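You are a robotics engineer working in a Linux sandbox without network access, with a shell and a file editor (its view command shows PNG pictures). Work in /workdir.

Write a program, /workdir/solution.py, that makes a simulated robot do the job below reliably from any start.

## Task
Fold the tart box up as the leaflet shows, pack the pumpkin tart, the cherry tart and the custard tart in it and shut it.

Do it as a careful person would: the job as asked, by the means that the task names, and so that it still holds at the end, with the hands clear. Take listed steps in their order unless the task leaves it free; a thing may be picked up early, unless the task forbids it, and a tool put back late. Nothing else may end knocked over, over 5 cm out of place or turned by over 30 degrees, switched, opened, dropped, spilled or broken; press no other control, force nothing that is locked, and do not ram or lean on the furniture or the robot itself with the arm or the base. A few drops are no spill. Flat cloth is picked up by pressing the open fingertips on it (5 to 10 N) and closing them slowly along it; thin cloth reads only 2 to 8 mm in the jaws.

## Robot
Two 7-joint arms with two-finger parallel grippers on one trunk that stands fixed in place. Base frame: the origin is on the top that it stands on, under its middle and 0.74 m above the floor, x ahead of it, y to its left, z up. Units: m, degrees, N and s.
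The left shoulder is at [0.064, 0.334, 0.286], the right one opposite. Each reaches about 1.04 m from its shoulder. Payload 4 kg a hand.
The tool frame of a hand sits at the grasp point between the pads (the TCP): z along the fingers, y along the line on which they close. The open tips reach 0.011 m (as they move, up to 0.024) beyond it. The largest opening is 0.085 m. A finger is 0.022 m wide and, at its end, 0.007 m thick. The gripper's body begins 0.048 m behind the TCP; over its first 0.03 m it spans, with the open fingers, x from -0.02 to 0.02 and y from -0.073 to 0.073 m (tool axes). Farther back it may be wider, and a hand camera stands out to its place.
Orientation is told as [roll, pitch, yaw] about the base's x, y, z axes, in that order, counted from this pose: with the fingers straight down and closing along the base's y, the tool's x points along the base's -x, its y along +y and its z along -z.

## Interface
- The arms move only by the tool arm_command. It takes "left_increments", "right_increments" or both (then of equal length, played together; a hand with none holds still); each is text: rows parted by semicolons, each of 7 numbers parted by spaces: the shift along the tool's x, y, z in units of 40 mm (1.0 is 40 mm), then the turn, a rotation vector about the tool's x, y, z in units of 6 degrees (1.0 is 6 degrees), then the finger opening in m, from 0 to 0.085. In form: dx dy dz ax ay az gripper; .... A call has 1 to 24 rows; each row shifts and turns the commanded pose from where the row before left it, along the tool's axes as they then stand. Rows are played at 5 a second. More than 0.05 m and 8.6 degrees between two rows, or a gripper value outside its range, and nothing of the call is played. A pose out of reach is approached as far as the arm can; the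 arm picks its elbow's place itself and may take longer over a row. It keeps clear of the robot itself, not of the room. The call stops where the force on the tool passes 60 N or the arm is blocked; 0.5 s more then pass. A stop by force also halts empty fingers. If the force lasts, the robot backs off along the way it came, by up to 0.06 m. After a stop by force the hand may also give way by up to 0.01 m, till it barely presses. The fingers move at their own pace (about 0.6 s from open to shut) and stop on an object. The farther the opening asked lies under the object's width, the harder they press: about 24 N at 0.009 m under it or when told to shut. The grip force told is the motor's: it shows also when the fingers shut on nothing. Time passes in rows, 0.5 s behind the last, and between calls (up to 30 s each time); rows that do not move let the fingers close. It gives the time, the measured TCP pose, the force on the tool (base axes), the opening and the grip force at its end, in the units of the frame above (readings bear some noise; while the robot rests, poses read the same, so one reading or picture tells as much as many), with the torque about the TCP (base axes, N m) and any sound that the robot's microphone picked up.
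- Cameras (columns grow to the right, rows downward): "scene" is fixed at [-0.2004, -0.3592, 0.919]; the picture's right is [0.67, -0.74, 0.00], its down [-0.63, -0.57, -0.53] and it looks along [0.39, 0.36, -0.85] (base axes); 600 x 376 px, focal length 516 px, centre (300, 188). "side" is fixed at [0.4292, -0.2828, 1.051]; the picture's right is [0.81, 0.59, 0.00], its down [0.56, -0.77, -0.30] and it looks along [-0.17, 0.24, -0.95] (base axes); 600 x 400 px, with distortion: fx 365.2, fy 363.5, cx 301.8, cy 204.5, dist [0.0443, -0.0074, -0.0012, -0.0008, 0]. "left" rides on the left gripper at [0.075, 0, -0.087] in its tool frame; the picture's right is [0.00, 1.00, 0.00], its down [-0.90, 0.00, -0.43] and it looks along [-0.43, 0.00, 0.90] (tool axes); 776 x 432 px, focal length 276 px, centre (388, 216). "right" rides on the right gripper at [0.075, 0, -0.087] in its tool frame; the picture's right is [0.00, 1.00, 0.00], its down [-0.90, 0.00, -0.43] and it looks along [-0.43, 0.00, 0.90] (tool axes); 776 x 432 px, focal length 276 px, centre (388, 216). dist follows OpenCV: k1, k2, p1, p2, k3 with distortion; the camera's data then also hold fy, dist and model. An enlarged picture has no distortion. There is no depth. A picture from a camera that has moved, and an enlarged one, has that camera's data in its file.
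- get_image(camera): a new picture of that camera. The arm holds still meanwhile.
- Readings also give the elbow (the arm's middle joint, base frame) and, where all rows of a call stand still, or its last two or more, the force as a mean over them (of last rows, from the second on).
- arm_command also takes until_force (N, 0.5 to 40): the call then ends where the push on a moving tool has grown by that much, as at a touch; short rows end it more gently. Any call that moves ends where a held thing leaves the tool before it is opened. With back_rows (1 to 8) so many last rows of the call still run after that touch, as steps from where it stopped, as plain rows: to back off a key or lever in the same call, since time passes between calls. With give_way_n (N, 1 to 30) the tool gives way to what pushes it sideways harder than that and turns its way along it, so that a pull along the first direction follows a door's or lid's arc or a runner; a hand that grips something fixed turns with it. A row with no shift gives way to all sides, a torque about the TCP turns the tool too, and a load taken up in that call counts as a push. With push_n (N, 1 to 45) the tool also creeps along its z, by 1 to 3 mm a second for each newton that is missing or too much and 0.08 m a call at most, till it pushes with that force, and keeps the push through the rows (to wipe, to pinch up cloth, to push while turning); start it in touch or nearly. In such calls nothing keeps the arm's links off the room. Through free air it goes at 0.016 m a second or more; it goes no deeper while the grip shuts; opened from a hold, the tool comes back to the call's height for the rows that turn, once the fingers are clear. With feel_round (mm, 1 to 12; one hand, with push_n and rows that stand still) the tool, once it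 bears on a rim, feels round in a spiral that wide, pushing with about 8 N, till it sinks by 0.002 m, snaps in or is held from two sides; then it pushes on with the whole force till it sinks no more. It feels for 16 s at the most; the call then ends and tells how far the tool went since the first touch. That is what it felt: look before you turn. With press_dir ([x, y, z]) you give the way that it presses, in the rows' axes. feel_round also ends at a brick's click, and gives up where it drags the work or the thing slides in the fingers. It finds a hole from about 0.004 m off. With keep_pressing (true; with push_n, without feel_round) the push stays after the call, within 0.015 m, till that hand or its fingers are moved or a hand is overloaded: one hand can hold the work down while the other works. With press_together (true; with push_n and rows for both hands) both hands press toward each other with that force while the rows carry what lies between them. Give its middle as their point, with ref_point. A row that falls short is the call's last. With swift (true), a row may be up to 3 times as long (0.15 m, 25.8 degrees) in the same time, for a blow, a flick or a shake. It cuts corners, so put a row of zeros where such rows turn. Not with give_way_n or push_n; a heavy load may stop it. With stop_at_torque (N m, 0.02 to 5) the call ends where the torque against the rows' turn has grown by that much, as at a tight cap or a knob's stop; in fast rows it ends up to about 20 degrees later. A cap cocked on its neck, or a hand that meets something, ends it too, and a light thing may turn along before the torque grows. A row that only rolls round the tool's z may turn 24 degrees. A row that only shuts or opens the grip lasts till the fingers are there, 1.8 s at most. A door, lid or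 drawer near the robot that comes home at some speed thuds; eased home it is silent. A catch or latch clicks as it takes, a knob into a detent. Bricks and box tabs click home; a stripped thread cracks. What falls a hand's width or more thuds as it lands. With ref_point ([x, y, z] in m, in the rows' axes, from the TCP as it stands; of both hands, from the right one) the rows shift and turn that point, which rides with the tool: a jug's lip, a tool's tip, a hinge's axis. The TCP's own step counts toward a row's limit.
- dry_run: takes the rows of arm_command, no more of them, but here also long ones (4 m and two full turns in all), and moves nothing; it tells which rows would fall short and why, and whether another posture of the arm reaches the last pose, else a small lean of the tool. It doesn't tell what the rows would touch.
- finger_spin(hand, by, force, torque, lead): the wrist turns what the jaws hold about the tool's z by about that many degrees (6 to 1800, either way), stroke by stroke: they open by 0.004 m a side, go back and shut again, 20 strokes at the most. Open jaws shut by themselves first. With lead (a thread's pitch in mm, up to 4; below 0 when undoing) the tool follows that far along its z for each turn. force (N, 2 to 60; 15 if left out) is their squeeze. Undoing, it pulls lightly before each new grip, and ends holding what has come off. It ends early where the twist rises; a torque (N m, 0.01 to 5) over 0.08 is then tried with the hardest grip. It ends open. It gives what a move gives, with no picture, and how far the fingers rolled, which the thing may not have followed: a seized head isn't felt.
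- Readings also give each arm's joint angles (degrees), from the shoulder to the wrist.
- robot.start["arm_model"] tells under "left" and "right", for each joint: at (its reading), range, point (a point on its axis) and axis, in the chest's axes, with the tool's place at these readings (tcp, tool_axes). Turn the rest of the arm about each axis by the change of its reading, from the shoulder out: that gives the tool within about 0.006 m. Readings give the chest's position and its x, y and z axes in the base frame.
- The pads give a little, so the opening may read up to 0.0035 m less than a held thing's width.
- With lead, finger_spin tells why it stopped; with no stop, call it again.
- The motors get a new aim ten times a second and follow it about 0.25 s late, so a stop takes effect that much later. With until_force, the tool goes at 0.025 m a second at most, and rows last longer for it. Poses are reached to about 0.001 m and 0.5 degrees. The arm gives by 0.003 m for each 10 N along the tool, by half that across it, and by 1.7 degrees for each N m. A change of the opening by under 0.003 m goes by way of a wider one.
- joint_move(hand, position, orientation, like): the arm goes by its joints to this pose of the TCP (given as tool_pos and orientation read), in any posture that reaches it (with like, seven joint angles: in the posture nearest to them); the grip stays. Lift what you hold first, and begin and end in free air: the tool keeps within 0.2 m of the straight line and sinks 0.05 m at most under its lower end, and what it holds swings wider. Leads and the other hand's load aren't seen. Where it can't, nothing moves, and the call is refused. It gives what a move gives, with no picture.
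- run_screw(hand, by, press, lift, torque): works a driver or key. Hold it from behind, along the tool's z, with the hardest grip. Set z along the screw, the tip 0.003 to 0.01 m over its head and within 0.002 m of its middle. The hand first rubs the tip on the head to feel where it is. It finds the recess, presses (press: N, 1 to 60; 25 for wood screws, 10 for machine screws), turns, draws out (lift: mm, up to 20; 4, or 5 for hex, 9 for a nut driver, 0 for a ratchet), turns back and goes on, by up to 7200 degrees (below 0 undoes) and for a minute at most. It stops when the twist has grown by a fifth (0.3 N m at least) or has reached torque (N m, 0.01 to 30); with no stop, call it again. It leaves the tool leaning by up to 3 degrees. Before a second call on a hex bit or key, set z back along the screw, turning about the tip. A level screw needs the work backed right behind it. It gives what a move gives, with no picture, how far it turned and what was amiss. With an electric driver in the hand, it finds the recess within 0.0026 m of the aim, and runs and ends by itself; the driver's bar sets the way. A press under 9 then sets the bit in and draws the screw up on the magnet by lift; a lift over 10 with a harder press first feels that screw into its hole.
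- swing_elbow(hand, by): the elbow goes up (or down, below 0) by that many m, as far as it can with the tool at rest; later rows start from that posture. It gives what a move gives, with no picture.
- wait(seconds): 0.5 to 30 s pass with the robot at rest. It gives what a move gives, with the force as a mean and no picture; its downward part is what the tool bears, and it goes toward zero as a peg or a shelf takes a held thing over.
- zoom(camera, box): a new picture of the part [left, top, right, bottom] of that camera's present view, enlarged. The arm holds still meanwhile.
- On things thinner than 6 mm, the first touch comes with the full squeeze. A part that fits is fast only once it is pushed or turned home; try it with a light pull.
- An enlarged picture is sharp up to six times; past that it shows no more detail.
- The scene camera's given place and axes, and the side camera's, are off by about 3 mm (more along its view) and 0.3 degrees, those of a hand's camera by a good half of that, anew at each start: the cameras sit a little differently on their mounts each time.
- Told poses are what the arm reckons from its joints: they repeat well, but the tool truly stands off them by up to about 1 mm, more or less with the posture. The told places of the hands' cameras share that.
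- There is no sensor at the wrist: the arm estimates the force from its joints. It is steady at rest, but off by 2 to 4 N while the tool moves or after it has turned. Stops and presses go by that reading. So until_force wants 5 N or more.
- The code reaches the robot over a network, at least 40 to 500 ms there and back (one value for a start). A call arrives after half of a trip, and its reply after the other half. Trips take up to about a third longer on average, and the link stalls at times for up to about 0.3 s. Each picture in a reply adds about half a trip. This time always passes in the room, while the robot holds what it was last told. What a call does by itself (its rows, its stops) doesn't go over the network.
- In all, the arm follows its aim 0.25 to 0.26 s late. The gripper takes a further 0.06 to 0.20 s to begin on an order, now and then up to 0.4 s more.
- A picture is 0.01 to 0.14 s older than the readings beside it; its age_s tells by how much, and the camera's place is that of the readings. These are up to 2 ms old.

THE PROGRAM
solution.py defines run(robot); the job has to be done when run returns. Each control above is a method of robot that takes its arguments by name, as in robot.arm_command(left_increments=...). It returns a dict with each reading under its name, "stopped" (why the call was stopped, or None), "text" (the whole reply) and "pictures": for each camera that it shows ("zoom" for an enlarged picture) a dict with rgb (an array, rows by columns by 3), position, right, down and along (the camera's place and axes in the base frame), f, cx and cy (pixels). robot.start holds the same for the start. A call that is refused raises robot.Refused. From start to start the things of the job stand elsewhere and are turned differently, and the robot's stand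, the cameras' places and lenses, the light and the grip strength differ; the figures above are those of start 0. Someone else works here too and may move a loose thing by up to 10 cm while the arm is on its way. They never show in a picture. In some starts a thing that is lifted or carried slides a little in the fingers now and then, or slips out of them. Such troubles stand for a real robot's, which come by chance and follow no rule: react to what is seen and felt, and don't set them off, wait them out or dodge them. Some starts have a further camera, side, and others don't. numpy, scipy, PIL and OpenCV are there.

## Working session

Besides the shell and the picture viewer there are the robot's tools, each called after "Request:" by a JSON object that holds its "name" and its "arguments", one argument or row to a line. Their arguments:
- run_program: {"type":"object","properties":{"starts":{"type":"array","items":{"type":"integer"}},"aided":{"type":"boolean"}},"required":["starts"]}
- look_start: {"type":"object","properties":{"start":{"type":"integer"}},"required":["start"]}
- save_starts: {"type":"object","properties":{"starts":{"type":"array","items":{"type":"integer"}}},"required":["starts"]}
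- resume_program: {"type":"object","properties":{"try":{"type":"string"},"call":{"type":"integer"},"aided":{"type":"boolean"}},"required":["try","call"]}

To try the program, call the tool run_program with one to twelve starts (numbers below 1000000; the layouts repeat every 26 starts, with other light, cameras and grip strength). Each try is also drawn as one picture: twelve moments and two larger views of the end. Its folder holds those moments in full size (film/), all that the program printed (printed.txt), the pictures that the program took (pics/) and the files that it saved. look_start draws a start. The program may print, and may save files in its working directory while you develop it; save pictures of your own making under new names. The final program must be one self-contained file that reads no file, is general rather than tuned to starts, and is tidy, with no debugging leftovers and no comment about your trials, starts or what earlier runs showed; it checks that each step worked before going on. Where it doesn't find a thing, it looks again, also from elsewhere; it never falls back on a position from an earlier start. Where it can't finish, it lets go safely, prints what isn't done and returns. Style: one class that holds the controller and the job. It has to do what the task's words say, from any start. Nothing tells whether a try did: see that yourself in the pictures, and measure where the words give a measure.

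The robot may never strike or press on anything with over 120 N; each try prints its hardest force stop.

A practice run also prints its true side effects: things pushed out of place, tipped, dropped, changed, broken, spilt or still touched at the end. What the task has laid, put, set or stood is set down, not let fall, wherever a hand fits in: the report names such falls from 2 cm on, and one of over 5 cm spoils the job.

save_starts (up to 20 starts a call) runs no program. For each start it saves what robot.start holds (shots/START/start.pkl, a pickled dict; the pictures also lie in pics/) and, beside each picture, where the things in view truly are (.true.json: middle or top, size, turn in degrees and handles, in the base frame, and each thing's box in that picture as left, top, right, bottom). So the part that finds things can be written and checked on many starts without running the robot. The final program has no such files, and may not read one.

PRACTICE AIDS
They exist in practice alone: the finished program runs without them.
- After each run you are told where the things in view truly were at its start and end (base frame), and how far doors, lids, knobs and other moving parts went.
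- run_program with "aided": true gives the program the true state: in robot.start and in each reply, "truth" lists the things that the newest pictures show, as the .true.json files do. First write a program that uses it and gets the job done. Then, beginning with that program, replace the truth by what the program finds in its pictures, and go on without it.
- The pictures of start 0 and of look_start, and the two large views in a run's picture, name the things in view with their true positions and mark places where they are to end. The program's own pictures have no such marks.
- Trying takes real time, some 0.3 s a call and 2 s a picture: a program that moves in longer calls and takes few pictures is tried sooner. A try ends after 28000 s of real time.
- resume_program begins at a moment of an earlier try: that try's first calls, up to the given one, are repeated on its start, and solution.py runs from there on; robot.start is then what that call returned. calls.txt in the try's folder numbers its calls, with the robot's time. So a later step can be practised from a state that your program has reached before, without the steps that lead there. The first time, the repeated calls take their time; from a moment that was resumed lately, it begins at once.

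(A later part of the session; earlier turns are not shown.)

Request:
{"name": "run_program", "arguments": {
  "starts": [255,257,259,262,264,266,268,270,272,274]
}}

```text
start 255: the program ran to its end; ended at 753 s after 407 calls; force stops 0; side effects: none; picture: runs/104_start255/film.png
truly, at the start (base frame, m): tart box middle [0.285, 0.164, 0.002], turned 54.0 degrees; pumpkin tart middle [0.32, -0.161, 0.019], turned -165.0 degrees; tart box inside top [0.284, 0.165, 0.003], turned 54.0 degrees; cherry tart middle [0.343, -0.244, 0.019], turned -165.0 degrees; custard tart middle [0.366, -0.327, 0.019], turned -165.0 degrees; tart box right front ear middle [0.426, 0.191, 0.002], turned to -0.0 degrees (shut 90.0, open 0.0); tart board middle [0.343, -0.244, 0.005], turned -165.0 degrees; tart box wall top middle [0.384, 0.093, 0.002], turned to -0.0 degrees (shut 90.0, open 0.0); tart box inner wall middle [0.403, 0.079, 0.002], turned to 0.0 degrees (shut 90.0, open 0.0); tart box front wall middle [0.364, 0.107, 0.002], turned to -0.0 degrees (shut 90.0, open 0.0); tart box right side middle [0.346, 0.249, 0.002], turned to 0.0 degrees (shut 90.0, open 0.0); tart box left front ear middle [0.305, 0.021, 0.002], turned to -0.0 degrees (shut 90.0, open 0.0); tart box left side middle [0.224, 0.078, 0.002], turned to 0.0 degrees (shut 90.0, open 0.0); tart box right back ear middle [0.267, 0.305, 0.002], turned to 0.0 degrees (shut 90.0, open 0.0); tart box back wall middle [0.206, 0.22, 0.002], turned to -0.0 degrees (shut 90.0, open 0.0); tart box left back ear middle [0.146, 0.135, 0.002], turned to 0.0 degrees (shut 90.0, open 0.0)
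truly, at the end (base frame, m): tart box middle [0.344, 0.036, 0.002], turned 72.0 degrees; pumpkin tart middle [0.337, 0.083, 0.012], turned -173.0 degrees; tart box inside top [0.343, 0.037, 0.003], turned 72.0 degrees; cherry tart middle [0.31, 0.003, 0.012], turned -173.0 degrees; custard tart middle [0.369, 0.027, 0.012], turned -143.0 degrees; tart box wall top middle [0.414, 0.013, 0.043], turned to 83.9 degrees (shut 90.0, open 0.0); tart box lid middle [0.34, 0.038, 0.04], turned to 91.2 degrees (shut 90.0, open 0.0); tart box lid flap middle [0.404, 0.016, 0.022], turned to 100.6 degrees (shut 90.0, open 0.0); tart box inner wall middle [0.41, 0.014, 0.023], turned to 95.0 degrees (shut 90.0, open 0.0); tart box front wall middle [0.417, 0.012, 0.022], turned to 89.3 degrees (shut 90.0, open 0.0); tart box right front ear middle [0.432, 0.069, 0.022], turned to 89.5 degrees (shut 90.0, open 0.0); tart box left front ear middle [0.395, -0.042, 0.022], turned to 89.5 degrees (shut 90.0, open 0.0); tart box right lid wing middle [0.368, 0.113, 0.025], turned to 87.2 degrees (shut 90.0, open 0.0); tart box left lid wing middle [0.317, -0.039, 0.025], turned to 87.2 degrees (shut 90.0, open 0.0); tart box right side middle [0.371, 0.116, 0.022], turned to 89.2 degrees (shut 90.0, open 0.0); tart box left side middle [0.318, -0.044, 0.022], turned to 89.2 degrees (shut 90.0, open 0.0)
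truly, parts that move: tart box right front ear turns from 90 (shut) to 0 (open) degrees: -0 at the start, -8.7 to 151.9 on the way, 89.5 at the end; tart box wall top turns from 90 (shut) to 0 (open) degrees: -0 at the start, -0.1 to 97.8 on the way, 83.9 at the end; tart box inner wall turns from 90 (shut) to 0 (open) degrees: 0 at the start, 0 to 108.6 on the way, 95 at the end; tart box front wall turns from 90 (shut) to 0 (open) degrees: -0 at the start, -0.2 to 90.1 on the way, 89.3 at the end; tart box right side turns from 90 (shut) to 0 (open) degrees: 0 at the start, 0 to 138.5 on the way, 89.2 at the end; tart box left front ear turns from 90 (shut) to 0 (open) degrees: -0 at the start, -1.1 to 150.6 on the way, 89.5 at the end; tart box left side turns from 90 (shut) to 0 (open) degrees: 0 at the start, -0.1 to 134.7 on the way, 89.2 at the end; tart box right back ear turns from 90 (shut) to 0 (open) degrees: 0 at the start, -8.7 to 161.2 on the way, 91.4 at the end

start 257: the program ran to its end; ended at 722 s after 414 calls; force stops 0; side effects: none; picture: runs/104_start257/film.png
truly, at the start (base frame, m): tart box middle [0.204, 0.154, 0.002], turned 20.0 degrees; pumpkin tart middle [0.09, -0.201, 0.019], turned -83.0 degrees; tart box inside top [0.203, 0.155, 0.003], turned 20.0 degrees; cherry tart middle [0.175, -0.192, 0.019], turned -83.0 degrees; custard tart middle [0.261, -0.182, 0.019], turned -83.0 degrees; tart box right front ear middle [0.336, 0.097, 0.002], turned to -0.0 degrees (shut 90.0, open 0.0); tart box right side middle [0.302, 0.19, 0.002], turned to 0.0 degrees (shut 90.0, open 0.0); tart box inner wall middle [0.253, 0.018, 0.002], turned to 0.0 degrees (shut 90.0, open 0.0); tart box wall top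 middle [0.245, 0.04, 0.002], turned to -0.0 degrees (shut 90.0, open 0.0); tart board middle [0.175, -0.192, 0.005], turned -83.0 degrees; tart box front wall middle [0.237, 0.062, 0.002], turned to -0.0 degrees (shut 90.0, open 0.0); tart box right back ear middle [0.269, 0.28, 0.002], turned to 0.0 degrees (shut 90.0, open 0.0)
truly, at the end (base frame, m): tart box middle [0.323, 0.008, 0.002], turned -101.0 degrees; pumpkin tart middle [0.335, -0.038, 0.012], turned 156.0 degrees; tart box inside top [0.325, 0.008, 0.003], turned -101.0 degrees; cherry tart middle [0.35, 0.046, 0.012], turned -84.0 degrees; custard tart middle [0.299, 0.014, 0.012], turned -94.0 degrees; tart box right lid wing middle [0.311, -0.071, 0.025], turned to 87.2 degrees (shut 90.0, open 0.0); tart box right side middle [0.308, -0.075, 0.022], turned to 89.1 degrees (shut 90.0, open 0.0); tart box right back ear middle [0.384, -0.065, 0.022], turned to 90.4 degrees (shut 90.0, open 0.0); tart board middle [0.175, -0.192, 0.005], turned -83.0 degrees; tart box lid middle [0.328, 0.007, 0.041], turned to 91.0 degrees (shut 90.0, open 0.0); tart box wall top middle [0.251, 0.021, 0.043], turned to 81.8 degrees (shut 90.0, open 0.0); tart box right front ear middle [0.24, -0.036, 0.022], turned to 89.5 degrees (shut 90.0, open 0.0); tart box back wall middle [0.399, -0.006, 0.022], turned to 90.6 degrees (shut 90.0, open 0.0); tart box left lid wing middle [0.34, 0.086, 0.025], turned to 87.2 degrees (shut 90.0, open 0.0); tart box left side middle [0.339, 0.091, 0.022], turned to 89.2 degrees (shut 90.0, open 0.0); tart box lid flap middle [0.261, 0.02, 0.023], turned to 101.4 degrees (shut 90.0, open 0.0)
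truly, parts that move: tart box right front ear turns from 90 (shut) to 0 (open) degrees: -0 at the start, -5.1 to 154.5 on the way, 89.5 at the end; tart box right side turns from 90 (shut) to 0 (open) degrees: 0 at the start, 0 to 136.8 on the way, 89.1 at the end; tart box inner wall turns from 90 (shut) to 0 (open) degrees: 0 at the start, 0 to 108.9 on the way, 97.1 at the end; tart box wall top turns from 90 (shut) to 0 (open) degrees: -0 at the start, -0 to 97.6 on the way, 81.8 at the end; tart box front wall turns from 90 (shut) to 0 (open) degrees: -0 at the start, -0.1 to 91.4 on the way, 89.3 at the end; tart box right back ear turns from 90 (shut) to 0 (open) degrees: 0 at the start, -5 to 160.5 on the way, 90.4 at the end; tart box back wall turns from 90 (shut) to 0 (open) degrees: -0 at the start, -0.3 to 90.6 on the way, 90.6 at the end; tart box right lid wing turns from 90 (shut) to 0 (open) degrees: 0 at the start, 0 to 96.1 on the way, 87.2 at the end

start 259: the program ran to its end; ended at 654 s after 374 calls; force stops 0; side effects: none; picture: runs/104_start259/film.png
truly, at the start (base frame, m): tart box middle [0.209, 0.102, 0.002], turned -34.0 degrees; pumpkin tart middle [0.232, -0.26, 0.019], turned -124.0 degrees; tart box inside top [0.21, 0.103, 0.003], turned -34.0 degrees; cherry tart middle [0.303, -0.308, 0.019], turned -124.0 degrees; custard tart middle [0.374, -0.356, 0.019], turned -124.0 degrees; tart box right side middle [0.296, 0.043, 0.002], turned to 0.0 degrees (shut 90.0, open 0.0); tart box right front ear middle [0.24, -0.039, 0.002], turned to -0.0 degrees (shut 90.0, open 0.0); tart box right back ear middle [0.35, 0.123, 0.002], turned to 0.0 degrees (shut 90.0, open 0.0); tart board middle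 [0.303, -0.308, 0.005], turned -124.0 degrees; tart box front wall middle [0.154, 0.021, 0.002], turned to -0.0 degrees (shut 90.0, open 0.0); tart box wall top middle [0.141, 0.001, 0.002], turned to -0.0 degrees (shut 90.0, open 0.0); tart box inner wall middle [0.128, -0.018, 0.002], turned to 0.0 degrees (shut 90.0, open 0.0); tart box back wall middle [0.264, 0.182, 0.002], turned to -0.0 degrees (shut 90.0, open 0.0); tart box right lid wing middle [0.396, 0.207, 0.002], turned to 0.0 degrees (shut 90.0, open 0.0); tart box lid middle [0.316, 0.258, 0.002], turned to 0.0 degrees (shut 90.0, open 0.0); tart box left side middle [0.123, 0.161, 0.002], turned to 0.0 degrees (shut 90.0, open 0.0)
truly, at the end (base frame, m): tart box middle [0.354, -0.029, 0.002], turned -1.0 degrees; pumpkin tart middle [0.396, -0.009, 0.012], turned -125.0 degrees; tart box inside top [0.354, -0.027, 0.003], turned -1.0 degrees; cherry tart middle [0.312, -0.007, 0.012], turned -145.0 degrees; custard tart middle [0.353, -0.054, 0.012], turned 7.0 degrees; tart box wall top middle [0.353, -0.102, 0.043], turned to 81.7 degrees (shut 90.0, open 0.0); tart board middle [0.303, -0.308, 0.005], turned -124.0 degrees; tart box front wall middle [0.353, -0.106, 0.022], turned to 89.3 degrees (shut 90.0, open 0.0); tart box inner wall middle [0.353, -0.099, 0.023], turned to 97.1 degrees (shut 90.0, open 0.0); tart box left front ear middle [0.295, -0.101, 0.022], turned to 89.5 degrees (shut 90.0, open 0.0); tart box lid flap middle [0.353, -0.092, 0.023], turned to 101.8 degrees (shut 90.0, open 0.0); tart box right front ear middle [0.412, -0.103, 0.022], turned to 89.5 degrees (shut 90.0, open 0.0); tart box lid middle [0.354, -0.024, 0.041], turned to 91.0 degrees (shut 90.0, open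 0.0); tart box left lid wing middle [0.274, -0.026, 0.025], turned to 87.2 degrees (shut 90.0, open 0.0); tart box left side middle [0.27, -0.028, 0.022], turned to 89.2 degrees (shut 90.0, open 0.0); tart box back wall middle [0.355, 0.048, 0.022], turned to 90.6 degrees (shut 90.0, open 0.0)
truly, parts that move: tart box right side turns from 90 (shut) to 0 (open) degrees: 0 at the start, 0 to 134.7 on the way, 89.1 at the end; tart box right front ear turns from 90 (shut) to 0 (open) degrees: -0 at the start, -1 to 157.4 on the way, 89.5 at the end; tart box right back ear turns from 90 (shut) to 0 (open) degrees: 0 at the start, -1 to 159.2 on the way, 90.2 at the end; tart box front wall turns from 90 (shut) to 0 (open) degrees: -0 at the start, -0.2 to 90 on the way, 89.3 at the end; tart box wall top turns from 90 (shut) to 0 (open) degrees: -0 at the start, -0 to 97.8 on the way, 81.7 at the end; tart box inner wall turns from 90 (shut) to 0 (open) degrees: 0 at the start, 0 to 108.6 on the way, 97.1 at the end; tart box back wall turns from 90 (shut) to 0 (open) degrees: -0 at the start, -0.5 to 90.6 on the way, 90.6 at the end; tart box right lid wing turns from 90 (shut) to 0 (open) degrees: 0 at the start, 0 to 99.1 on the way, 87.2 at the end

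start 262: the program ran to its end; ended at 788 s after 420 calls; force stops 0; side effects: none; picture: runs/104_start262/film.png
truly, at the start (base frame, m): tart box middle [0.243, 0.115, 0.002], turned 48.0 degrees; pumpkin tart middle [0.316, -0.194, 0.019], turned 80.0 degrees; tart box inside top [0.242, 0.116, 0.003], turned 48.0 degrees; cherry tart middle [0.231, -0.179, 0.019], turned 80.0 degrees; custard tart middle [0.147, -0.165, 0.019], turned 80.0 degrees; tart box inner wall middle [0.351, 0.018, 0.002], turned to 0.0 degrees (shut 90.0, open 0.0); tart box wall top middle [0.333, 0.034, 0.002], turned to -0.0 degrees (shut 90.0, open 0.0); tart box front wall middle [0.315, 0.05, 0.002], turned to -0.0 degrees (shut 90.0, open 0.0); tart box right front ear middle [0.386, 0.127, 0.002], turned to -0.0 degrees (shut 90.0, open 0.0); tart box left front ear middle [0.247, -0.029, 0.002], turned to -0.0 degrees (shut 90.0, open 0.0); tart box right side middle [0.313, 0.193, 0.002], turned to 0.0 degrees (shut 90.0, open 0.0); tart box left side middle [0.173, 0.037, 0.002], turned to 0.0 degrees (shut 90.0, open 0.0); tart board middle [0.231, -0.179, 0.005], turned 80.0 degrees; tart box back wall middle [0.17, 0.18, 0.002], turned to -0.0 degrees (shut 90.0, open 0.0); tart box right back ear middle [0.24, 0.257, 0.002], turned to 0.0 degrees (shut 90.0, open 0.0); tart box left back ear middle [0.101, 0.101, 0.002], turned to 0.0 degrees (shut 90.0, open 0.0)
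truly, at the end (base frame, m): tart box middle [0.324, 0.006, 0.002], turned -104.0 degrees; pumpkin tart middle [0.335, -0.04, 0.012], turned 76.0 degrees; tart box inside top [0.326, 0.005, 0.003], turned -104.0 degrees; cherry tart middle [0.354, 0.042, 0.012], turned 76.0 degrees; custard tart middle [0.298, 0.014, 0.012], turned 86.0 degrees; tart board middle [0.231, -0.179, 0.005], turned 80.0 degrees; tart box right lid wing middle [0.307, -0.073, 0.025], turned to 87.2 degrees (shut 90.0, open 0.0); tart box right side middle [0.303, -0.076, 0.022], turned to 89.1 degrees (shut 90.0, open 0.0); tart box right back ear middle [0.38, -0.071, 0.022], turned to 90.5 degrees (shut 90.0, open 0.0); tart box lid middle [0.328, 0.005, 0.041], turned to 91.0 degrees (shut 90.0, open 0.0); tart box wall top middle [0.253, 0.024, 0.043], turned to 82.5 degrees (shut 90.0, open 0.0); tart box back wall middle [0.398, -0.013, 0.022], turned to 90.6 degrees (shut 90.0, open 0.0); tart box right front ear middle [0.239, -0.033, 0.022], turned to 89.5 degrees (shut 90.0, open 0.0); tart box left back ear middle [0.41, 0.047, 0.022], turned to 90.5 degrees (shut 90.0, open 0.0); tart box left lid wing middle [0.346, 0.083, 0.025], turned to 87.2 degrees (shut 90.0, open 0.0); tart box left side middle [0.345, 0.087, 0.022], turned to 89.1 degrees (shut 90.0, open 0.0)
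truly, parts that move: tart box inner wall turns from 90 (shut) to 0 (open) degrees: 0 at the start, 0 to 108.5 on the way, 96.4 at the end; tart box wall top turns from 90 (shut) to 0 (open) degrees: -0 at the start, -0 to 98 on the way, 82.5 at the end; tart box front wall turns from 90 (shut) to 0 (open) degrees: -0 at the start, -0.1 to 90.7 on the way, 89.3 at the end; tart box right front ear turns from 90 (shut) to 0 (open) degrees: -0 at the start, -6.5 to 154 on the way, 89.5 at the end; tart box left front ear turns from 90 (shut) to 0 (open) degrees: -0 at the start, -5 to 154.1 on the way, 89.5 at the end; tart box right side turns from 90 (shut) to 0 (open) degrees: 0 at the start, 0 to 137.4 on the way, 89.1 at the end; tart box left side turns from 90 (shut) to 0 (open) degrees: 0 at the start, 0 to 136.7 on the way, 89.1 at the end; tart box back wall turns from 90 (shut) to 0 (open) degrees: -0 at the start, -0.4 to 90.6 on the way, 90.6 at the end

start 264: the program ran to its end; ended at 817 s after 454 calls; force stops 0; side effects: none; picture: runs/104_start264/film.png
truly, at the start (base frame, m): tart box middle [0.184, -0.11, 0.002], turned 132.0 degrees; pumpkin tart middle [0.283, -0.551, 0.019], turned 92.0 degrees; tart box inside top [0.182, -0.111, 0.003], turned 132.0 degrees; cherry tart middle [0.197, -0.555, 0.019], turned 92.0 degrees; custard tart middle [0.111, -0.559, 0.019], turned 92.0 degrees; tart board middle [0.197, -0.555, 0.005], turned 92.0 degrees; tart box left front ear middle [0.327, -0.121, 0.002], turned to -0.0 degrees (shut 90.0, open 0.0); tart box inner wall middle [0.291, -0.013, 0.002], turned to 0.0 degrees (shut 90.0, open 0.0); tart box wall top middle [0.273, -0.028, 0.002], turned to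 -0.0 degrees (shut 90.0, open 0.0); tart box front wall middle [0.256, -0.044, 0.002], turned to -0.0 degrees (shut 90.0, open 0.0)
truly, at the end (base frame, m): tart box middle [0.262, -0.044, 0.002], turned -27.0 degrees; pumpkin tart middle [0.311, -0.044, 0.012], turned 164.0 degrees; tart box inside top [0.263, -0.042, 0.003], turned -27.0 degrees; cherry tart middle [0.236, -0.007, 0.012], turned 85.0 degrees; custard tart middle [0.252, -0.065, 0.012], turned 155.0 degrees; tart box wall top middle [0.229, -0.109, 0.043], turned to 83.0 degrees (shut 90.0, open 0.0); tart box lid middle [0.264, -0.04, 0.04], turned to 91.0 degrees (shut 90.0, open 0.0); tart box lid flap middle [0.233, -0.1, 0.022], turned to 101.0 degrees (shut 90.0, open 0.0); tart box inner wall middle [0.23, -0.106, 0.023], turned to 96.0 degrees (shut 90.0, open 0.0); tart box front wall middle [0.227, -0.112, 0.022], turned to 89.3 degrees (shut 90.0, open 0.0); tart box right front ear middle [0.281, -0.136, 0.022], turned to 89.5 degrees (shut 90.0, open 0.0); tart box left front ear middle [0.177, -0.082, 0.022], turned to 89.5 degrees (shut 90.0, open 0.0); tart box right lid wing middle [0.335, -0.078, 0.025], turned to 87.2 degrees (shut 90.0, open 0.0); tart box left lid wing middle [0.192, -0.005, 0.025], turned to 87.2 degrees (shut 90.0, open 0.0); tart box right side middle [0.337, -0.082, 0.022], turned to 89.2 degrees (shut 90.0, open 0.0); tart box left side middle [0.187, -0.005, 0.022], turned to 89.2 degrees (shut 90.0, open 0.0)
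truly, parts that move: tart box left front ear turns from 90 (shut) to 0 (open) degrees: -0 at the start, -0.7 to 152.6 on the way, 89.5 at the end; tart box inner wall turns from 90 (shut) to 0 (open) degrees: 0 at the start, 0 to 108.7 on the way, 96 at the end; tart box wall top turns from 90 (shut) to 0 (open) degrees: -0 at the start, -0 to 97.7 on the way, 83 at the end; tart box front wall turns from 90 (shut) to 0 (open) degrees: -0 at the start, -0.1 to 90 on the way, 89.3 at the end; tart box right front ear turns from 90 (shut) to 0 (open) degrees: -0 at the start, -2.2 to 154.4 on the way, 89.5 at the end; tart box left side turns from 90 (shut) to 0 (open) degrees: 0 at the start, 0 to 134.5 on the way, 89.2 at the end; tart box left back ear turns from 90 (shut) to 0 (open) degrees: 0 at the start, -0.7 to 162.6 on the way, 92.4 at the end; tart box back wall turns from 90 (shut) to 0 (open) degrees: -0 at the start, -0.4 to 72.2 on the way, 44.6 at the end

start 266: the program ran to its end; ended at 714 s after 417 calls; force stops 0; side effects: none; picture: runs/104_start266/film.png
truly, at the start (base frame, m): tart box middle [0.185, 0.147, 0.002], turned 48.0 degrees; pumpkin tart middle [0.232, -0.176, 0.019], turned 76.0 degrees; tart box inside top [0.184, 0.148, 0.003], turned 48.0 degrees; cherry tart middle [0.148, -0.155, 0.019], turned 76.0 degrees; custard tart middle [0.065, -0.134, 0.019], turned 76.0 degrees; tart box right front ear middle [0.328, 0.157, 0.002], turned to -0.0 degrees (shut 90.0, open 0.0); tart box inner wall middle [0.292, 0.049, 0.002], turned to 0.0 degrees (shut 90.0, open 0.0); tart box wall top middle [0.274, 0.065, 0.002], turned to -0.0 degrees (shut 90.0, open 0.0); tart box front wall middle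 [0.257, 0.081, 0.002], turned to -0.0 degrees (shut 90.0, open 0.0); tart box right side middle [0.256, 0.224, 0.002], turned to 0.0 degrees (shut 90.0, open 0.0); tart box left front ear middle [0.188, 0.003, 0.002], turned to -0.0 degrees (shut 90.0, open 0.0); tart box right back ear middle [0.184, 0.289, 0.002], turned to 0.0 degrees (shut 90.0, open 0.0); tart board middle [0.148, -0.155, 0.005], turned 76.0 degrees; tart box back wall middle [0.113, 0.212, 0.002], turned to -0.0 degrees (shut 90.0, open 0.0); tart box left side middle [0.114, 0.069, 0.002], turned to 0.0 degrees (shut 90.0, open 0.0)
truly, at the end (base frame, m): tart box middle [0.304, -0.003, 0.002], turned -113.0 degrees; pumpkin tart middle [0.306, -0.05, 0.012], turned 81.0 degrees; tart box inside top [0.306, -0.004, 0.003], turned -113.0 degrees; cherry tart middle [0.34, 0.028, 0.012], turned 82.0 degrees; custard tart middle [0.28, 0.006, 0.012], turned 73.0 degrees; tart box right back ear middle [0.348, -0.088, 0.022], turned to 90.1 degrees (shut 90.0, open 0.0); tart box right lid wing middle [0.275, -0.078, 0.025], turned to 87.2 degrees (shut 90.0, open 0.0); tart box right side middle [0.272, -0.081, 0.022], turned to 89.1 degrees (shut 90.0, open 0.0); tart box lid middle [0.308, -0.005, 0.04], turned to 91.1 degrees (shut 90.0, open 0.0); tart box back wall middle [0.375, -0.033, 0.022], turned to 90.6 degrees (shut 90.0, open 0.0); tart box wall top middle [0.236, 0.025, 0.043], turned to 81.8 degrees (shut 90.0, open 0.0); tart board middle [0.148, -0.155, 0.005], turned 76.0 degrees; tart box left back ear middle [0.394, 0.025, 0.022], turned to 94.9 degrees (shut 90.0, open 0.0); tart box left lid wing middle [0.337, 0.07, 0.025], turned to 87.2 degrees (shut 90.0, open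 0.0); tart box left side middle [0.337, 0.074, 0.022], turned to 89.3 degrees (shut 90.0, open 0.0); tart box right front ear middle [0.214, -0.029, 0.022], turned to 89.5 degrees (shut 90.0, open 0.0)
truly, parts that move: tart box right front ear turns from 90 (shut) to 0 (open) degrees: -0 at the start, -7.6 to 153.1 on the way, 89.5 at the end; tart box inner wall turns from 90 (shut) to 0 (open) degrees: 0 at the start, 0 to 108.5 on the way, 97 at the end; tart box wall top turns from 90 (shut) to 0 (open) degrees: -0 at the start, -0 to 97.6 on the way, 81.8 at the end; tart box front wall turns from 90 (shut) to 0 (open) degrees: -0 at the start, -0.1 to 89.9 on the way, 89.3 at the end; tart box right side turns from 90 (shut) to 0 (open) degrees: 0 at the start, 0 to 137.9 on the way, 89.1 at the end; tart box left front ear turns from 90 (shut) to 0 (open) degrees: -0 at the start, -5.5 to 156.3 on the way, 89.5 at the end; tart box right back ear turns from 90 (shut) to 0 (open) degrees: 0 at the start, -7.5 to 159.5 on the way, 90.1 at the end; tart box back wall turns from 90 (shut) to 0 (open) degrees: -0 at the start, -0.3 to 90.6 on the way, 90.6 at the end

start 268: the program ran to its end; ended at 903 s after 484 calls; force stops 0; side effects: none; picture: runs/104_start268/film.png
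truly, at the start (base frame, m): tart box middle [0.186, -0.139, 0.002], turned 154.0 degrees; pumpkin tart middle [0.188, 0.093, 0.019], turned -3.0 degrees; tart box inside top [0.185, -0.14, 0.003], turned 154.0 degrees; cherry tart middle [0.193, 0.179, 0.019], turned -3.0 degrees; custard tart middle [0.197, 0.265, 0.019], turned -3.0 degrees; tart box left front ear middle [0.323, -0.095, 0.002], turned to -0.0 degrees (shut 90.0, open 0.0); tart box inner wall middle [0.248, -0.009, 0.002], turned to 0.0 degrees (shut 90.0, open 0.0); tart box wall top middle [0.238, -0.03, 0.002], turned to -0.0 degrees (shut 90.0, open 0.0); tart box front wall middle [0.228, -0.051, 0.002], turned to -0.0 degrees (shut 90.0, open 0.0); tart box leaflet middle [0.552, -0.243, 0.133], turned -80.0 degrees; tart box left side middle [0.28, -0.184, 0.002], turned to 0.0 degrees (shut 90.0, open 0.0); tart board middle [0.193, 0.179, 0.005], turned -3.0 degrees; tart box right front ear middle [0.134, -0.005, 0.002], turned to -0.0 degrees (shut 90.0, open 0.0); tart box left back ear middle [0.238, -0.271, 0.002], turned to 0.0 degrees (shut 90.0, open 0.0); tart box right side middle [0.091, -0.094, 0.002], turned to 0.0 degrees (shut 90.0, open 0.0); tart box back wall middle [0.143, -0.227, 0.002], turned to -0.0 degrees (shut 90.0, open 0.0)
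truly, at the end (base frame, m): tart box middle [0.214, -0.096, 0.002], turned 154.0 degrees; pumpkin tart middle [0.168, -0.095, 0.012], turned 111.0 degrees; tart box inside top [0.214, -0.098, 0.003], turned 154.0 degrees; cherry tart middle [0.241, -0.133, 0.012], turned -9.0 degrees; custard tart middle [0.227, -0.072, 0.012], turned 1.0 degrees; tart box wall top middle [0.246, -0.03, 0.043], turned to 82.1 degrees (shut 90.0, open 0.0); tart box lid middle [0.212, -0.1, 0.041], turned to 90.8 degrees (shut 90.0, open 0.0); tart box lid flap middle [0.242, -0.039, 0.023], turned to 100.6 degrees (shut 90.0, open 0.0); tart box inner wall middle [0.245, -0.034, 0.023], turned to 96.8 degrees (shut 90.0, open 0.0); tart box front wall middle [0.248, -0.027, 0.022], turned to 89.3 degrees (shut 90.0, open 0.0); tart box right front ear middle [0.194, -0.005, 0.022], turned to 89.5 degrees (shut 90.0, open 0.0); tart box left front ear middle [0.299, -0.056, 0.022], turned to 89.5 degrees (shut 90.0, open 0.0); tart box right lid wing middle [0.141, -0.063, 0.025], turned to 87.2 degrees (shut 90.0, open 0.0); tart box left lid wing middle [0.286, -0.133, 0.025], turned to 87.2 degrees (shut 90.0, open 0.0); tart box right side middle [0.138, -0.06, 0.022], turned to 89.2 degrees (shut 90.0, open 0.0); tart box left side middle [0.29, -0.133, 0.022], turned to 89.2 degrees (shut 90.0, open 0.0)
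truly, parts that move: tart box left front ear turns from 90 (shut) to 0 (open) degrees: -0 at the start, -6.4 to 152.5 on the way, 89.5 at the end; tart box inner wall turns from 90 (shut) to 0 (open) degrees: 0 at the start, 0 to 109.1 on the way, 96.8 at the end; tart box wall top turns from 90 (shut) to 0 (open) degrees: -0 at the start, -0 to 98.1 on the way, 82.1 at the end; tart box front wall turns from 90 (shut) to 0 (open) degrees: -0 at the start, -0.2 to 91 on the way, 89.3 at the end; tart box left side turns from 90 (shut) to 0 (open) degrees: 0 at the start, 0 to 137.4 on the way, 89.2 at the end; tart box right front ear turns from 90 (shut) to 0 (open) degrees: -0 at the start, -5.7 to 153.2 on the way, 89.5 at the end; tart box left back ear turns from 90 (shut) to 0 (open) degrees: 0 at the start, -6.4 to 161.6 on the way, 92.1 at the end; tart box right side turns from 90 (shut) to 0 (open) degrees: 0 at the start, -0.1 to 137.1 on the way, 89.2 at the end

start 270: the program ran to its end; ended at 824 s after 426 calls; force stops 0; side effects: none; picture: runs/104_start270/film.png
truly, at the start (base frame, m): tart box middle [0.189, 0.095, 0.002], turned 94.0 degrees; pumpkin tart middle [0.211, -0.292, 0.019], turned -8.0 degrees; tart box inside top [0.188, 0.095, 0.003], turned 94.0 degrees; cherry tart middle [0.222, -0.207, 0.019], turned -8.0 degrees; custard tart middle [0.234, -0.121, 0.019], turned -8.0 degrees; tart box inner wall middle [0.334, 0.106, 0.002], turned to 0.0 degrees (shut 90.0, open 0.0); tart box wall top middle [0.31, 0.104, 0.002], turned to 0.0 degrees (shut 90.0, open 0.0); tart box left front ear middle [0.296, -0.002, 0.002], turned to -0.0 degrees (shut 90.0, open 0.0); tart box front wall middle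 [0.286, 0.102, 0.002], turned to -0.0 degrees (shut 90.0, open 0.0); tart box right front ear middle [0.28, 0.206, 0.002], turned to -0.0 degrees (shut 90.0, open 0.0); tart box left side middle [0.197, -0.01, 0.002], turned to 0.0 degrees (shut 90.0, open 0.0); tart box right side middle [0.181, 0.199, 0.002], turned to 0.0 degrees (shut 90.0, open 0.0); tart board middle [0.222, -0.207, 0.005], turned -8.0 degrees
truly, at the end (base frame, m): tart box middle [0.286, 0.098, 0.002], turned 31.0 degrees; pumpkin tart middle [0.311, 0.136, 0.012], turned -18.0 degrees; tart box inside top [0.285, 0.1, 0.003], turned 31.0 degrees; cherry tart middle [0.237, 0.094, 0.012], turned -18.0 degrees; custard tart middle [0.298, 0.074, 0.012], turned -6.0 degrees; tart box wall top middle [0.323, 0.035, 0.043], turned to 82.5 degrees (shut 90.0, open 0.0); tart box lid middle [0.283, 0.102, 0.04], turned to 91.3 degrees (shut 90.0, open 0.0); tart box inner wall middle [0.321, 0.038, 0.023], turned to 96.4 degrees (shut 90.0, open 0.0); tart box lid flap middle [0.318, 0.044, 0.022], turned to 100.0 degrees (shut 90.0, open 0.0); tart box front wall middle [0.325, 0.032, 0.022], turned to 89.3 degrees (shut 90.0, open 0.0); tart box right front ear middle [0.374, 0.065, 0.022], turned to 89.5 degrees (shut 90.0, open 0.0); tart box left front ear middle [0.273, 0.005, 0.022], turned to 89.5 degrees (shut 90.0, open 0.0); tart box right lid wing middle [0.354, 0.141, 0.025], turned to 87.2 degrees (shut 90.0, open 0.0); tart box left lid wing middle [0.216, 0.059, 0.025], turned to 87.2 degrees (shut 90.0, open 0.0); tart box right side middle [0.358, 0.141, 0.022], turned to 89.3 degrees (shut 90.0, open 0.0); tart box left side middle [0.213, 0.055, 0.022], turned to 89.3 degrees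 (shut 90.0, open 0.0)
truly, parts that move: tart box inner wall turns from 90 (shut) to 0 (open) degrees: 0 at the start, 0 to 109.3 on the way, 96.4 at the end; tart box wall top turns from 90 (shut) to 0 (open) degrees: 0 at the start, 0 to 97.9 on the way, 82.5 at the end; tart box left front ear turns from 90 (shut) to 0 (open) degrees: -0 at the start, -1.9 to 152.3 on the way, 89.5 at the end; tart box front wall turns from 90 (shut) to 0 (open) degrees: -0 at the start, -0.1 to 90.7 on the way, 89.3 at the end; tart box right front ear turns from 90 (shut) to 0 (open) degrees: -0 at the start, -10 to 150.2 on the way, 89.5 at the end; tart box left side turns from 90 (shut) to 0 (open) degrees: 0 at the start, 0 to 135.2 on the way, 89.3 at the end; tart box right side turns from 90 (shut) to 0 (open) degrees: 0 at the start, 0 to 139.1 on the way, 89.3 at the end; tart box right back ear turns from 90 (shut) to 0 (open) degrees: 0 at the start, -10 to 166.6 on the way, 94.8 at the end

start 272: the program ran to its end; ended at 665 s after 380 calls; force stops 0; side effects: none; picture: runs/104_start272/film.png
truly, at the start (base frame, m): tart box middle [0.31, 0.092, 0.002], turned 112.0 degrees; pumpkin tart middle [0.293, -0.184, 0.019], turned 94.0 degrees; tart box inside top [0.308, 0.092, 0.003], turned 112.0 degrees; cherry tart middle [0.208, -0.19, 0.019], turned 94.0 degrees; custard tart middle [0.122, -0.195, 0.019], turned 94.0 degrees; tart box inner wall middle [0.443, 0.147, 0.002], turned to -0.0 degrees (shut 90.0, open 0.0); tart box wall top middle [0.422, 0.138, 0.002], turned to -0.0 degrees (shut 90.0, open 0.0); tart box front wall middle [0.4, 0.129, 0.002], turned to -0.0 degrees (shut 90.0, open 0.0); tart box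 left front ear middle [0.441, 0.033, 0.002], turned to -0.0 degrees (shut 90.0, open 0.0); tart box right front ear middle [0.362, 0.226, 0.002], turned to -0.0 degrees (shut 90.0, open 0.0); tart box left side middle [0.349, -0.005, 0.002], turned to 0.0 degrees (shut 90.0, open 0.0); tart box right side middle [0.27, 0.189, 0.002], turned to 0.0 degrees (shut 90.0, open 0.0); tart box back wall middle [0.22, 0.055, 0.002], turned to -0.0 degrees (shut 90.0, open 0.0); tart box left back ear middle [0.26, -0.041, 0.002], turned to 0.0 degrees (shut 90.0, open 0.0); tart box right back ear middle [0.181, 0.152, 0.002], turned to 0.0 degrees (shut 90.0, open 0.0); tart box lid middle [0.134, 0.021, 0.002], turned to 0.0 degrees (shut 90.0, open 0.0)
truly, at the end (base frame, m): tart box middle [0.349, 0.036, 0.002], turned 72.0 degrees; pumpkin tart middle [0.341, 0.081, 0.012], turned 85.0 degrees; tart box inside top [0.348, 0.037, 0.003], turned 72.0 degrees; cherry tart middle [0.316, 0.001, 0.012], turned 85.0 degrees; custard tart middle [0.374, 0.029, 0.012], turned 75.0 degrees; tart box wall top middle [0.419, 0.013, 0.043], turned to 82.0 degrees (shut 90.0, open 0.0); tart box lid middle [0.345, 0.038, 0.04], turned to 91.2 degrees (shut 90.0, open 0.0); tart box inner wall middle [0.415, 0.015, 0.023], turned to 96.9 degrees (shut 90.0, open 0.0); tart box lid flap middle [0.41, 0.017, 0.022], turned to 99.0 degrees (shut 90.0, open 0.0); tart box front wall middle [0.422, 0.012, 0.022], turned to 89.3 degrees (shut 90.0, open 0.0); tart box right front ear middle [0.437, 0.069, 0.022], turned to 89.5 degrees (shut 90.0, open 0.0); tart box left front ear middle [0.401, -0.042, 0.022], turned to 89.5 degrees (shut 90.0, open 0.0); tart box right lid wing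 middle [0.372, 0.113, 0.025], turned to 87.2 degrees (shut 90.0, open 0.0); tart box left lid wing middle [0.322, -0.04, 0.025], turned to 87.2 degrees (shut 90.0, open 0.0); tart box right side middle [0.375, 0.116, 0.022], turned to 89.2 degrees (shut 90.0, open 0.0); tart box left side middle [0.323, -0.044, 0.022], turned to 89.2 degrees (shut 90.0, open 0.0)
truly, parts that move: tart box inner wall turns from 90 (shut) to 0 (open) degrees: -0 at the start, -0 to 109.2 on the way, 96.9 at the end; tart box wall top turns from 90 (shut) to 0 (open) degrees: -0 at the start, -0 to 97.5 on the way, 82 at the end; tart box front wall turns from 90 (shut) to 0 (open) degrees: -0 at the start, -0.2 to 89.9 on the way, 89.3 at the end; tart box left front ear turns from 90 (shut) to 0 (open) degrees: -0 at the start, -5.5 to 154.3 on the way, 89.5 at the end; tart box right front ear turns from 90 (shut) to 0 (open) degrees: -0 at the start, -4.8 to 155 on the way, 89.5 at the end; tart box left side turns from 90 (shut) to 0 (open) degrees: 0 at the start, 0 to 137 on the way, 89.2 at the end; tart box right side turns from 90 (shut) to 0 (open) degrees: 0 at the start, -0.1 to 136.6 on the way, 89.2 at the end; tart box back wall turns from 90 (shut) to 0 (open) degrees: -0 at the start, -0.3 to 78.6 on the way, 44.9 at the end

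start 274: the program ran to its end; ended at 799 s after 449 calls; force stops 0; side effects: none; picture: runs/104_start274/film.png
truly, at the start (base frame, m): tart box middle [0.204, 0.159, 0.002], turned 35.0 degrees; pumpkin tart middle [0.225, -0.079, 0.019], turned -171.0 degrees; tart box inside top [0.203, 0.16, 0.003], turned 35.0 degrees; cherry tart middle [0.238, -0.164, 0.019], turned -171.0 degrees; custard tart middle [0.251, -0.249, 0.019], turned -171.0 degrees; tart box right front ear middle [0.346, 0.137, 0.002], turned to -0.0 degrees (shut 90.0, open 0.0); tart box right side middle [0.29, 0.218, 0.002], turned to 0.0 degrees (shut 90.0, open 0.0); tart board middle [0.238, -0.164, 0.005], turned -171.0 degrees; tart box right back ear middle [0.235, 0.298, 0.002], turned to 0.0 degrees (shut 90.0, open 0.0); tart box wall top middle [0.273, 0.059, 0.002], turned to -0.0 degrees (shut 90.0, open 0.0); tart box front wall middle [0.259, 0.079, 0.002], turned to -0.0 degrees (shut 90.0, open 0.0); tart box inner wall middle [0.286, 0.04, 0.002], turned to 0.0 degrees (shut 90.0, open 0.0); tart box back wall middle [0.149, 0.239, 0.002], turned to -0.0 degrees (shut 90.0, open 0.0); tart box right lid wing middle [0.173, 0.371, 0.002], turned to 0.0 degrees (shut 90.0, open 0.0); tart box left front ear middle [0.174, 0.018, 0.002], turned to -0.0 degrees (shut 90.0, open 0.0)
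truly, at the end (base frame, m): tart box middle [0.299, 0.134, 0.002], turned -147.0 degrees; pumpkin tart middle [0.275, 0.094, 0.012], turned 142.0 degrees; tart box inside top [0.3, 0.132, 0.003], turned -147.0 degrees; cherry tart middle [0.347, 0.14, 0.012], turned -175.0 degrees; custard tart middle [0.284, 0.157, 0.012], turned -88.0 degrees; tart box wall top middle [0.259, 0.196, 0.043], turned to 81.0 degrees (shut 90.0, open 0.0); tart box lid middle [0.302, 0.13, 0.041], turned to 91.0 degrees (shut 90.0, open 0.0); tart box lid flap middle [0.265, 0.187, 0.023], turned to 101.0 degrees (shut 90.0, open 0.0); tart box inner wall middle [0.261, 0.192, 0.023], turned to 97.9 degrees (shut 90.0, open 0.0); tart box front wall middle [0.258, 0.198, 0.022], turned to 89.3 degrees (shut 90.0, open 0.0); tart box right front ear middle [0.21, 0.164, 0.022], turned to 89.5 degrees (shut 90.0, open 0.0); tart box left front ear middle [0.309, 0.227, 0.022], turned to 89.5 degrees (shut 90.0, open 0.0); tart box right lid wing middle [0.233, 0.088, 0.025], turned to 87.2 degrees (shut 90.0, open 0.0); tart box left lid wing middle [0.368, 0.176, 0.025], turned to 87.2 degrees (shut 90.0, open 0.0); tart box right side middle [0.229, 0.088, 0.022], turned to 89.1 degrees (shut 90.0, open 0.0); tart box left side middle [0.37, 0.18, 0.022], turned to 89.1 degrees (shut 90.0, open 0.0)
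truly, parts that move: tart box right front ear turns from 90 (shut) to 0 (open) degrees: -0 at the start, -1.6 to 152.7 on the way, 89.5 at the end; tart box right side turns from 90 (shut) to 0 (open) degrees: 0 at the start, 0 to 135 on the way, 89.1 at the end; tart box right back ear turns from 90 (shut) to 0 (open) degrees: 0 at the start, -1.5 to 159.7 on the way, 90.3 at the end; tart box wall top turns from 90 (shut) to 0 (open) degrees: -0 at the start, -0 to 97.7 on the way, 81 at the end; tart box front wall turns from 90 (shut) to 0 (open) degrees: -0 at the start, -0.1 to 90.1 on the way, 89.3 at the end; tart box inner wall turns from 90 (shut) to 0 (open) degrees: 0 at the start, 0 to 108.7 on the way, 97.9 at the end; tart box back wall turns from 90 (shut) to 0 (open) degrees: -0 at the start, -0.3 to 81.5 on the way, 44.6 at the end; tart box right lid wing turns from 90 (shut) to 0 (open) degrees: 0 at the start, 0 to 92 on the way, 87.2 at the end
```

```bash
cd /workdir; for s in 255 257 259 262 264 266 268 270 272 274; do echo "== $s"; cut -c1-200 runs/104_start$s/printed.txt | tail -12; done; ls runs/104_start264 runs/104_start264/film; cmp solution.py runs/104_start264/solution.py && echo same
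```

```text
== 255
== 257
== 259
== 262
== 264
== 266
== 268
== 270
== 272
== 274
runs/104_start264:
calls.txt
film
film.png
pics
printed.txt
solution.py

runs/104_start264/film:
00_0s.png
01_33s.png
02_85s.png
03_109s.png
04_151s.png
05_204s.png
06_269s.png
07_337s.png
08_420s.png
09_531s.png
10_663s.png
11_817s.png
same
```

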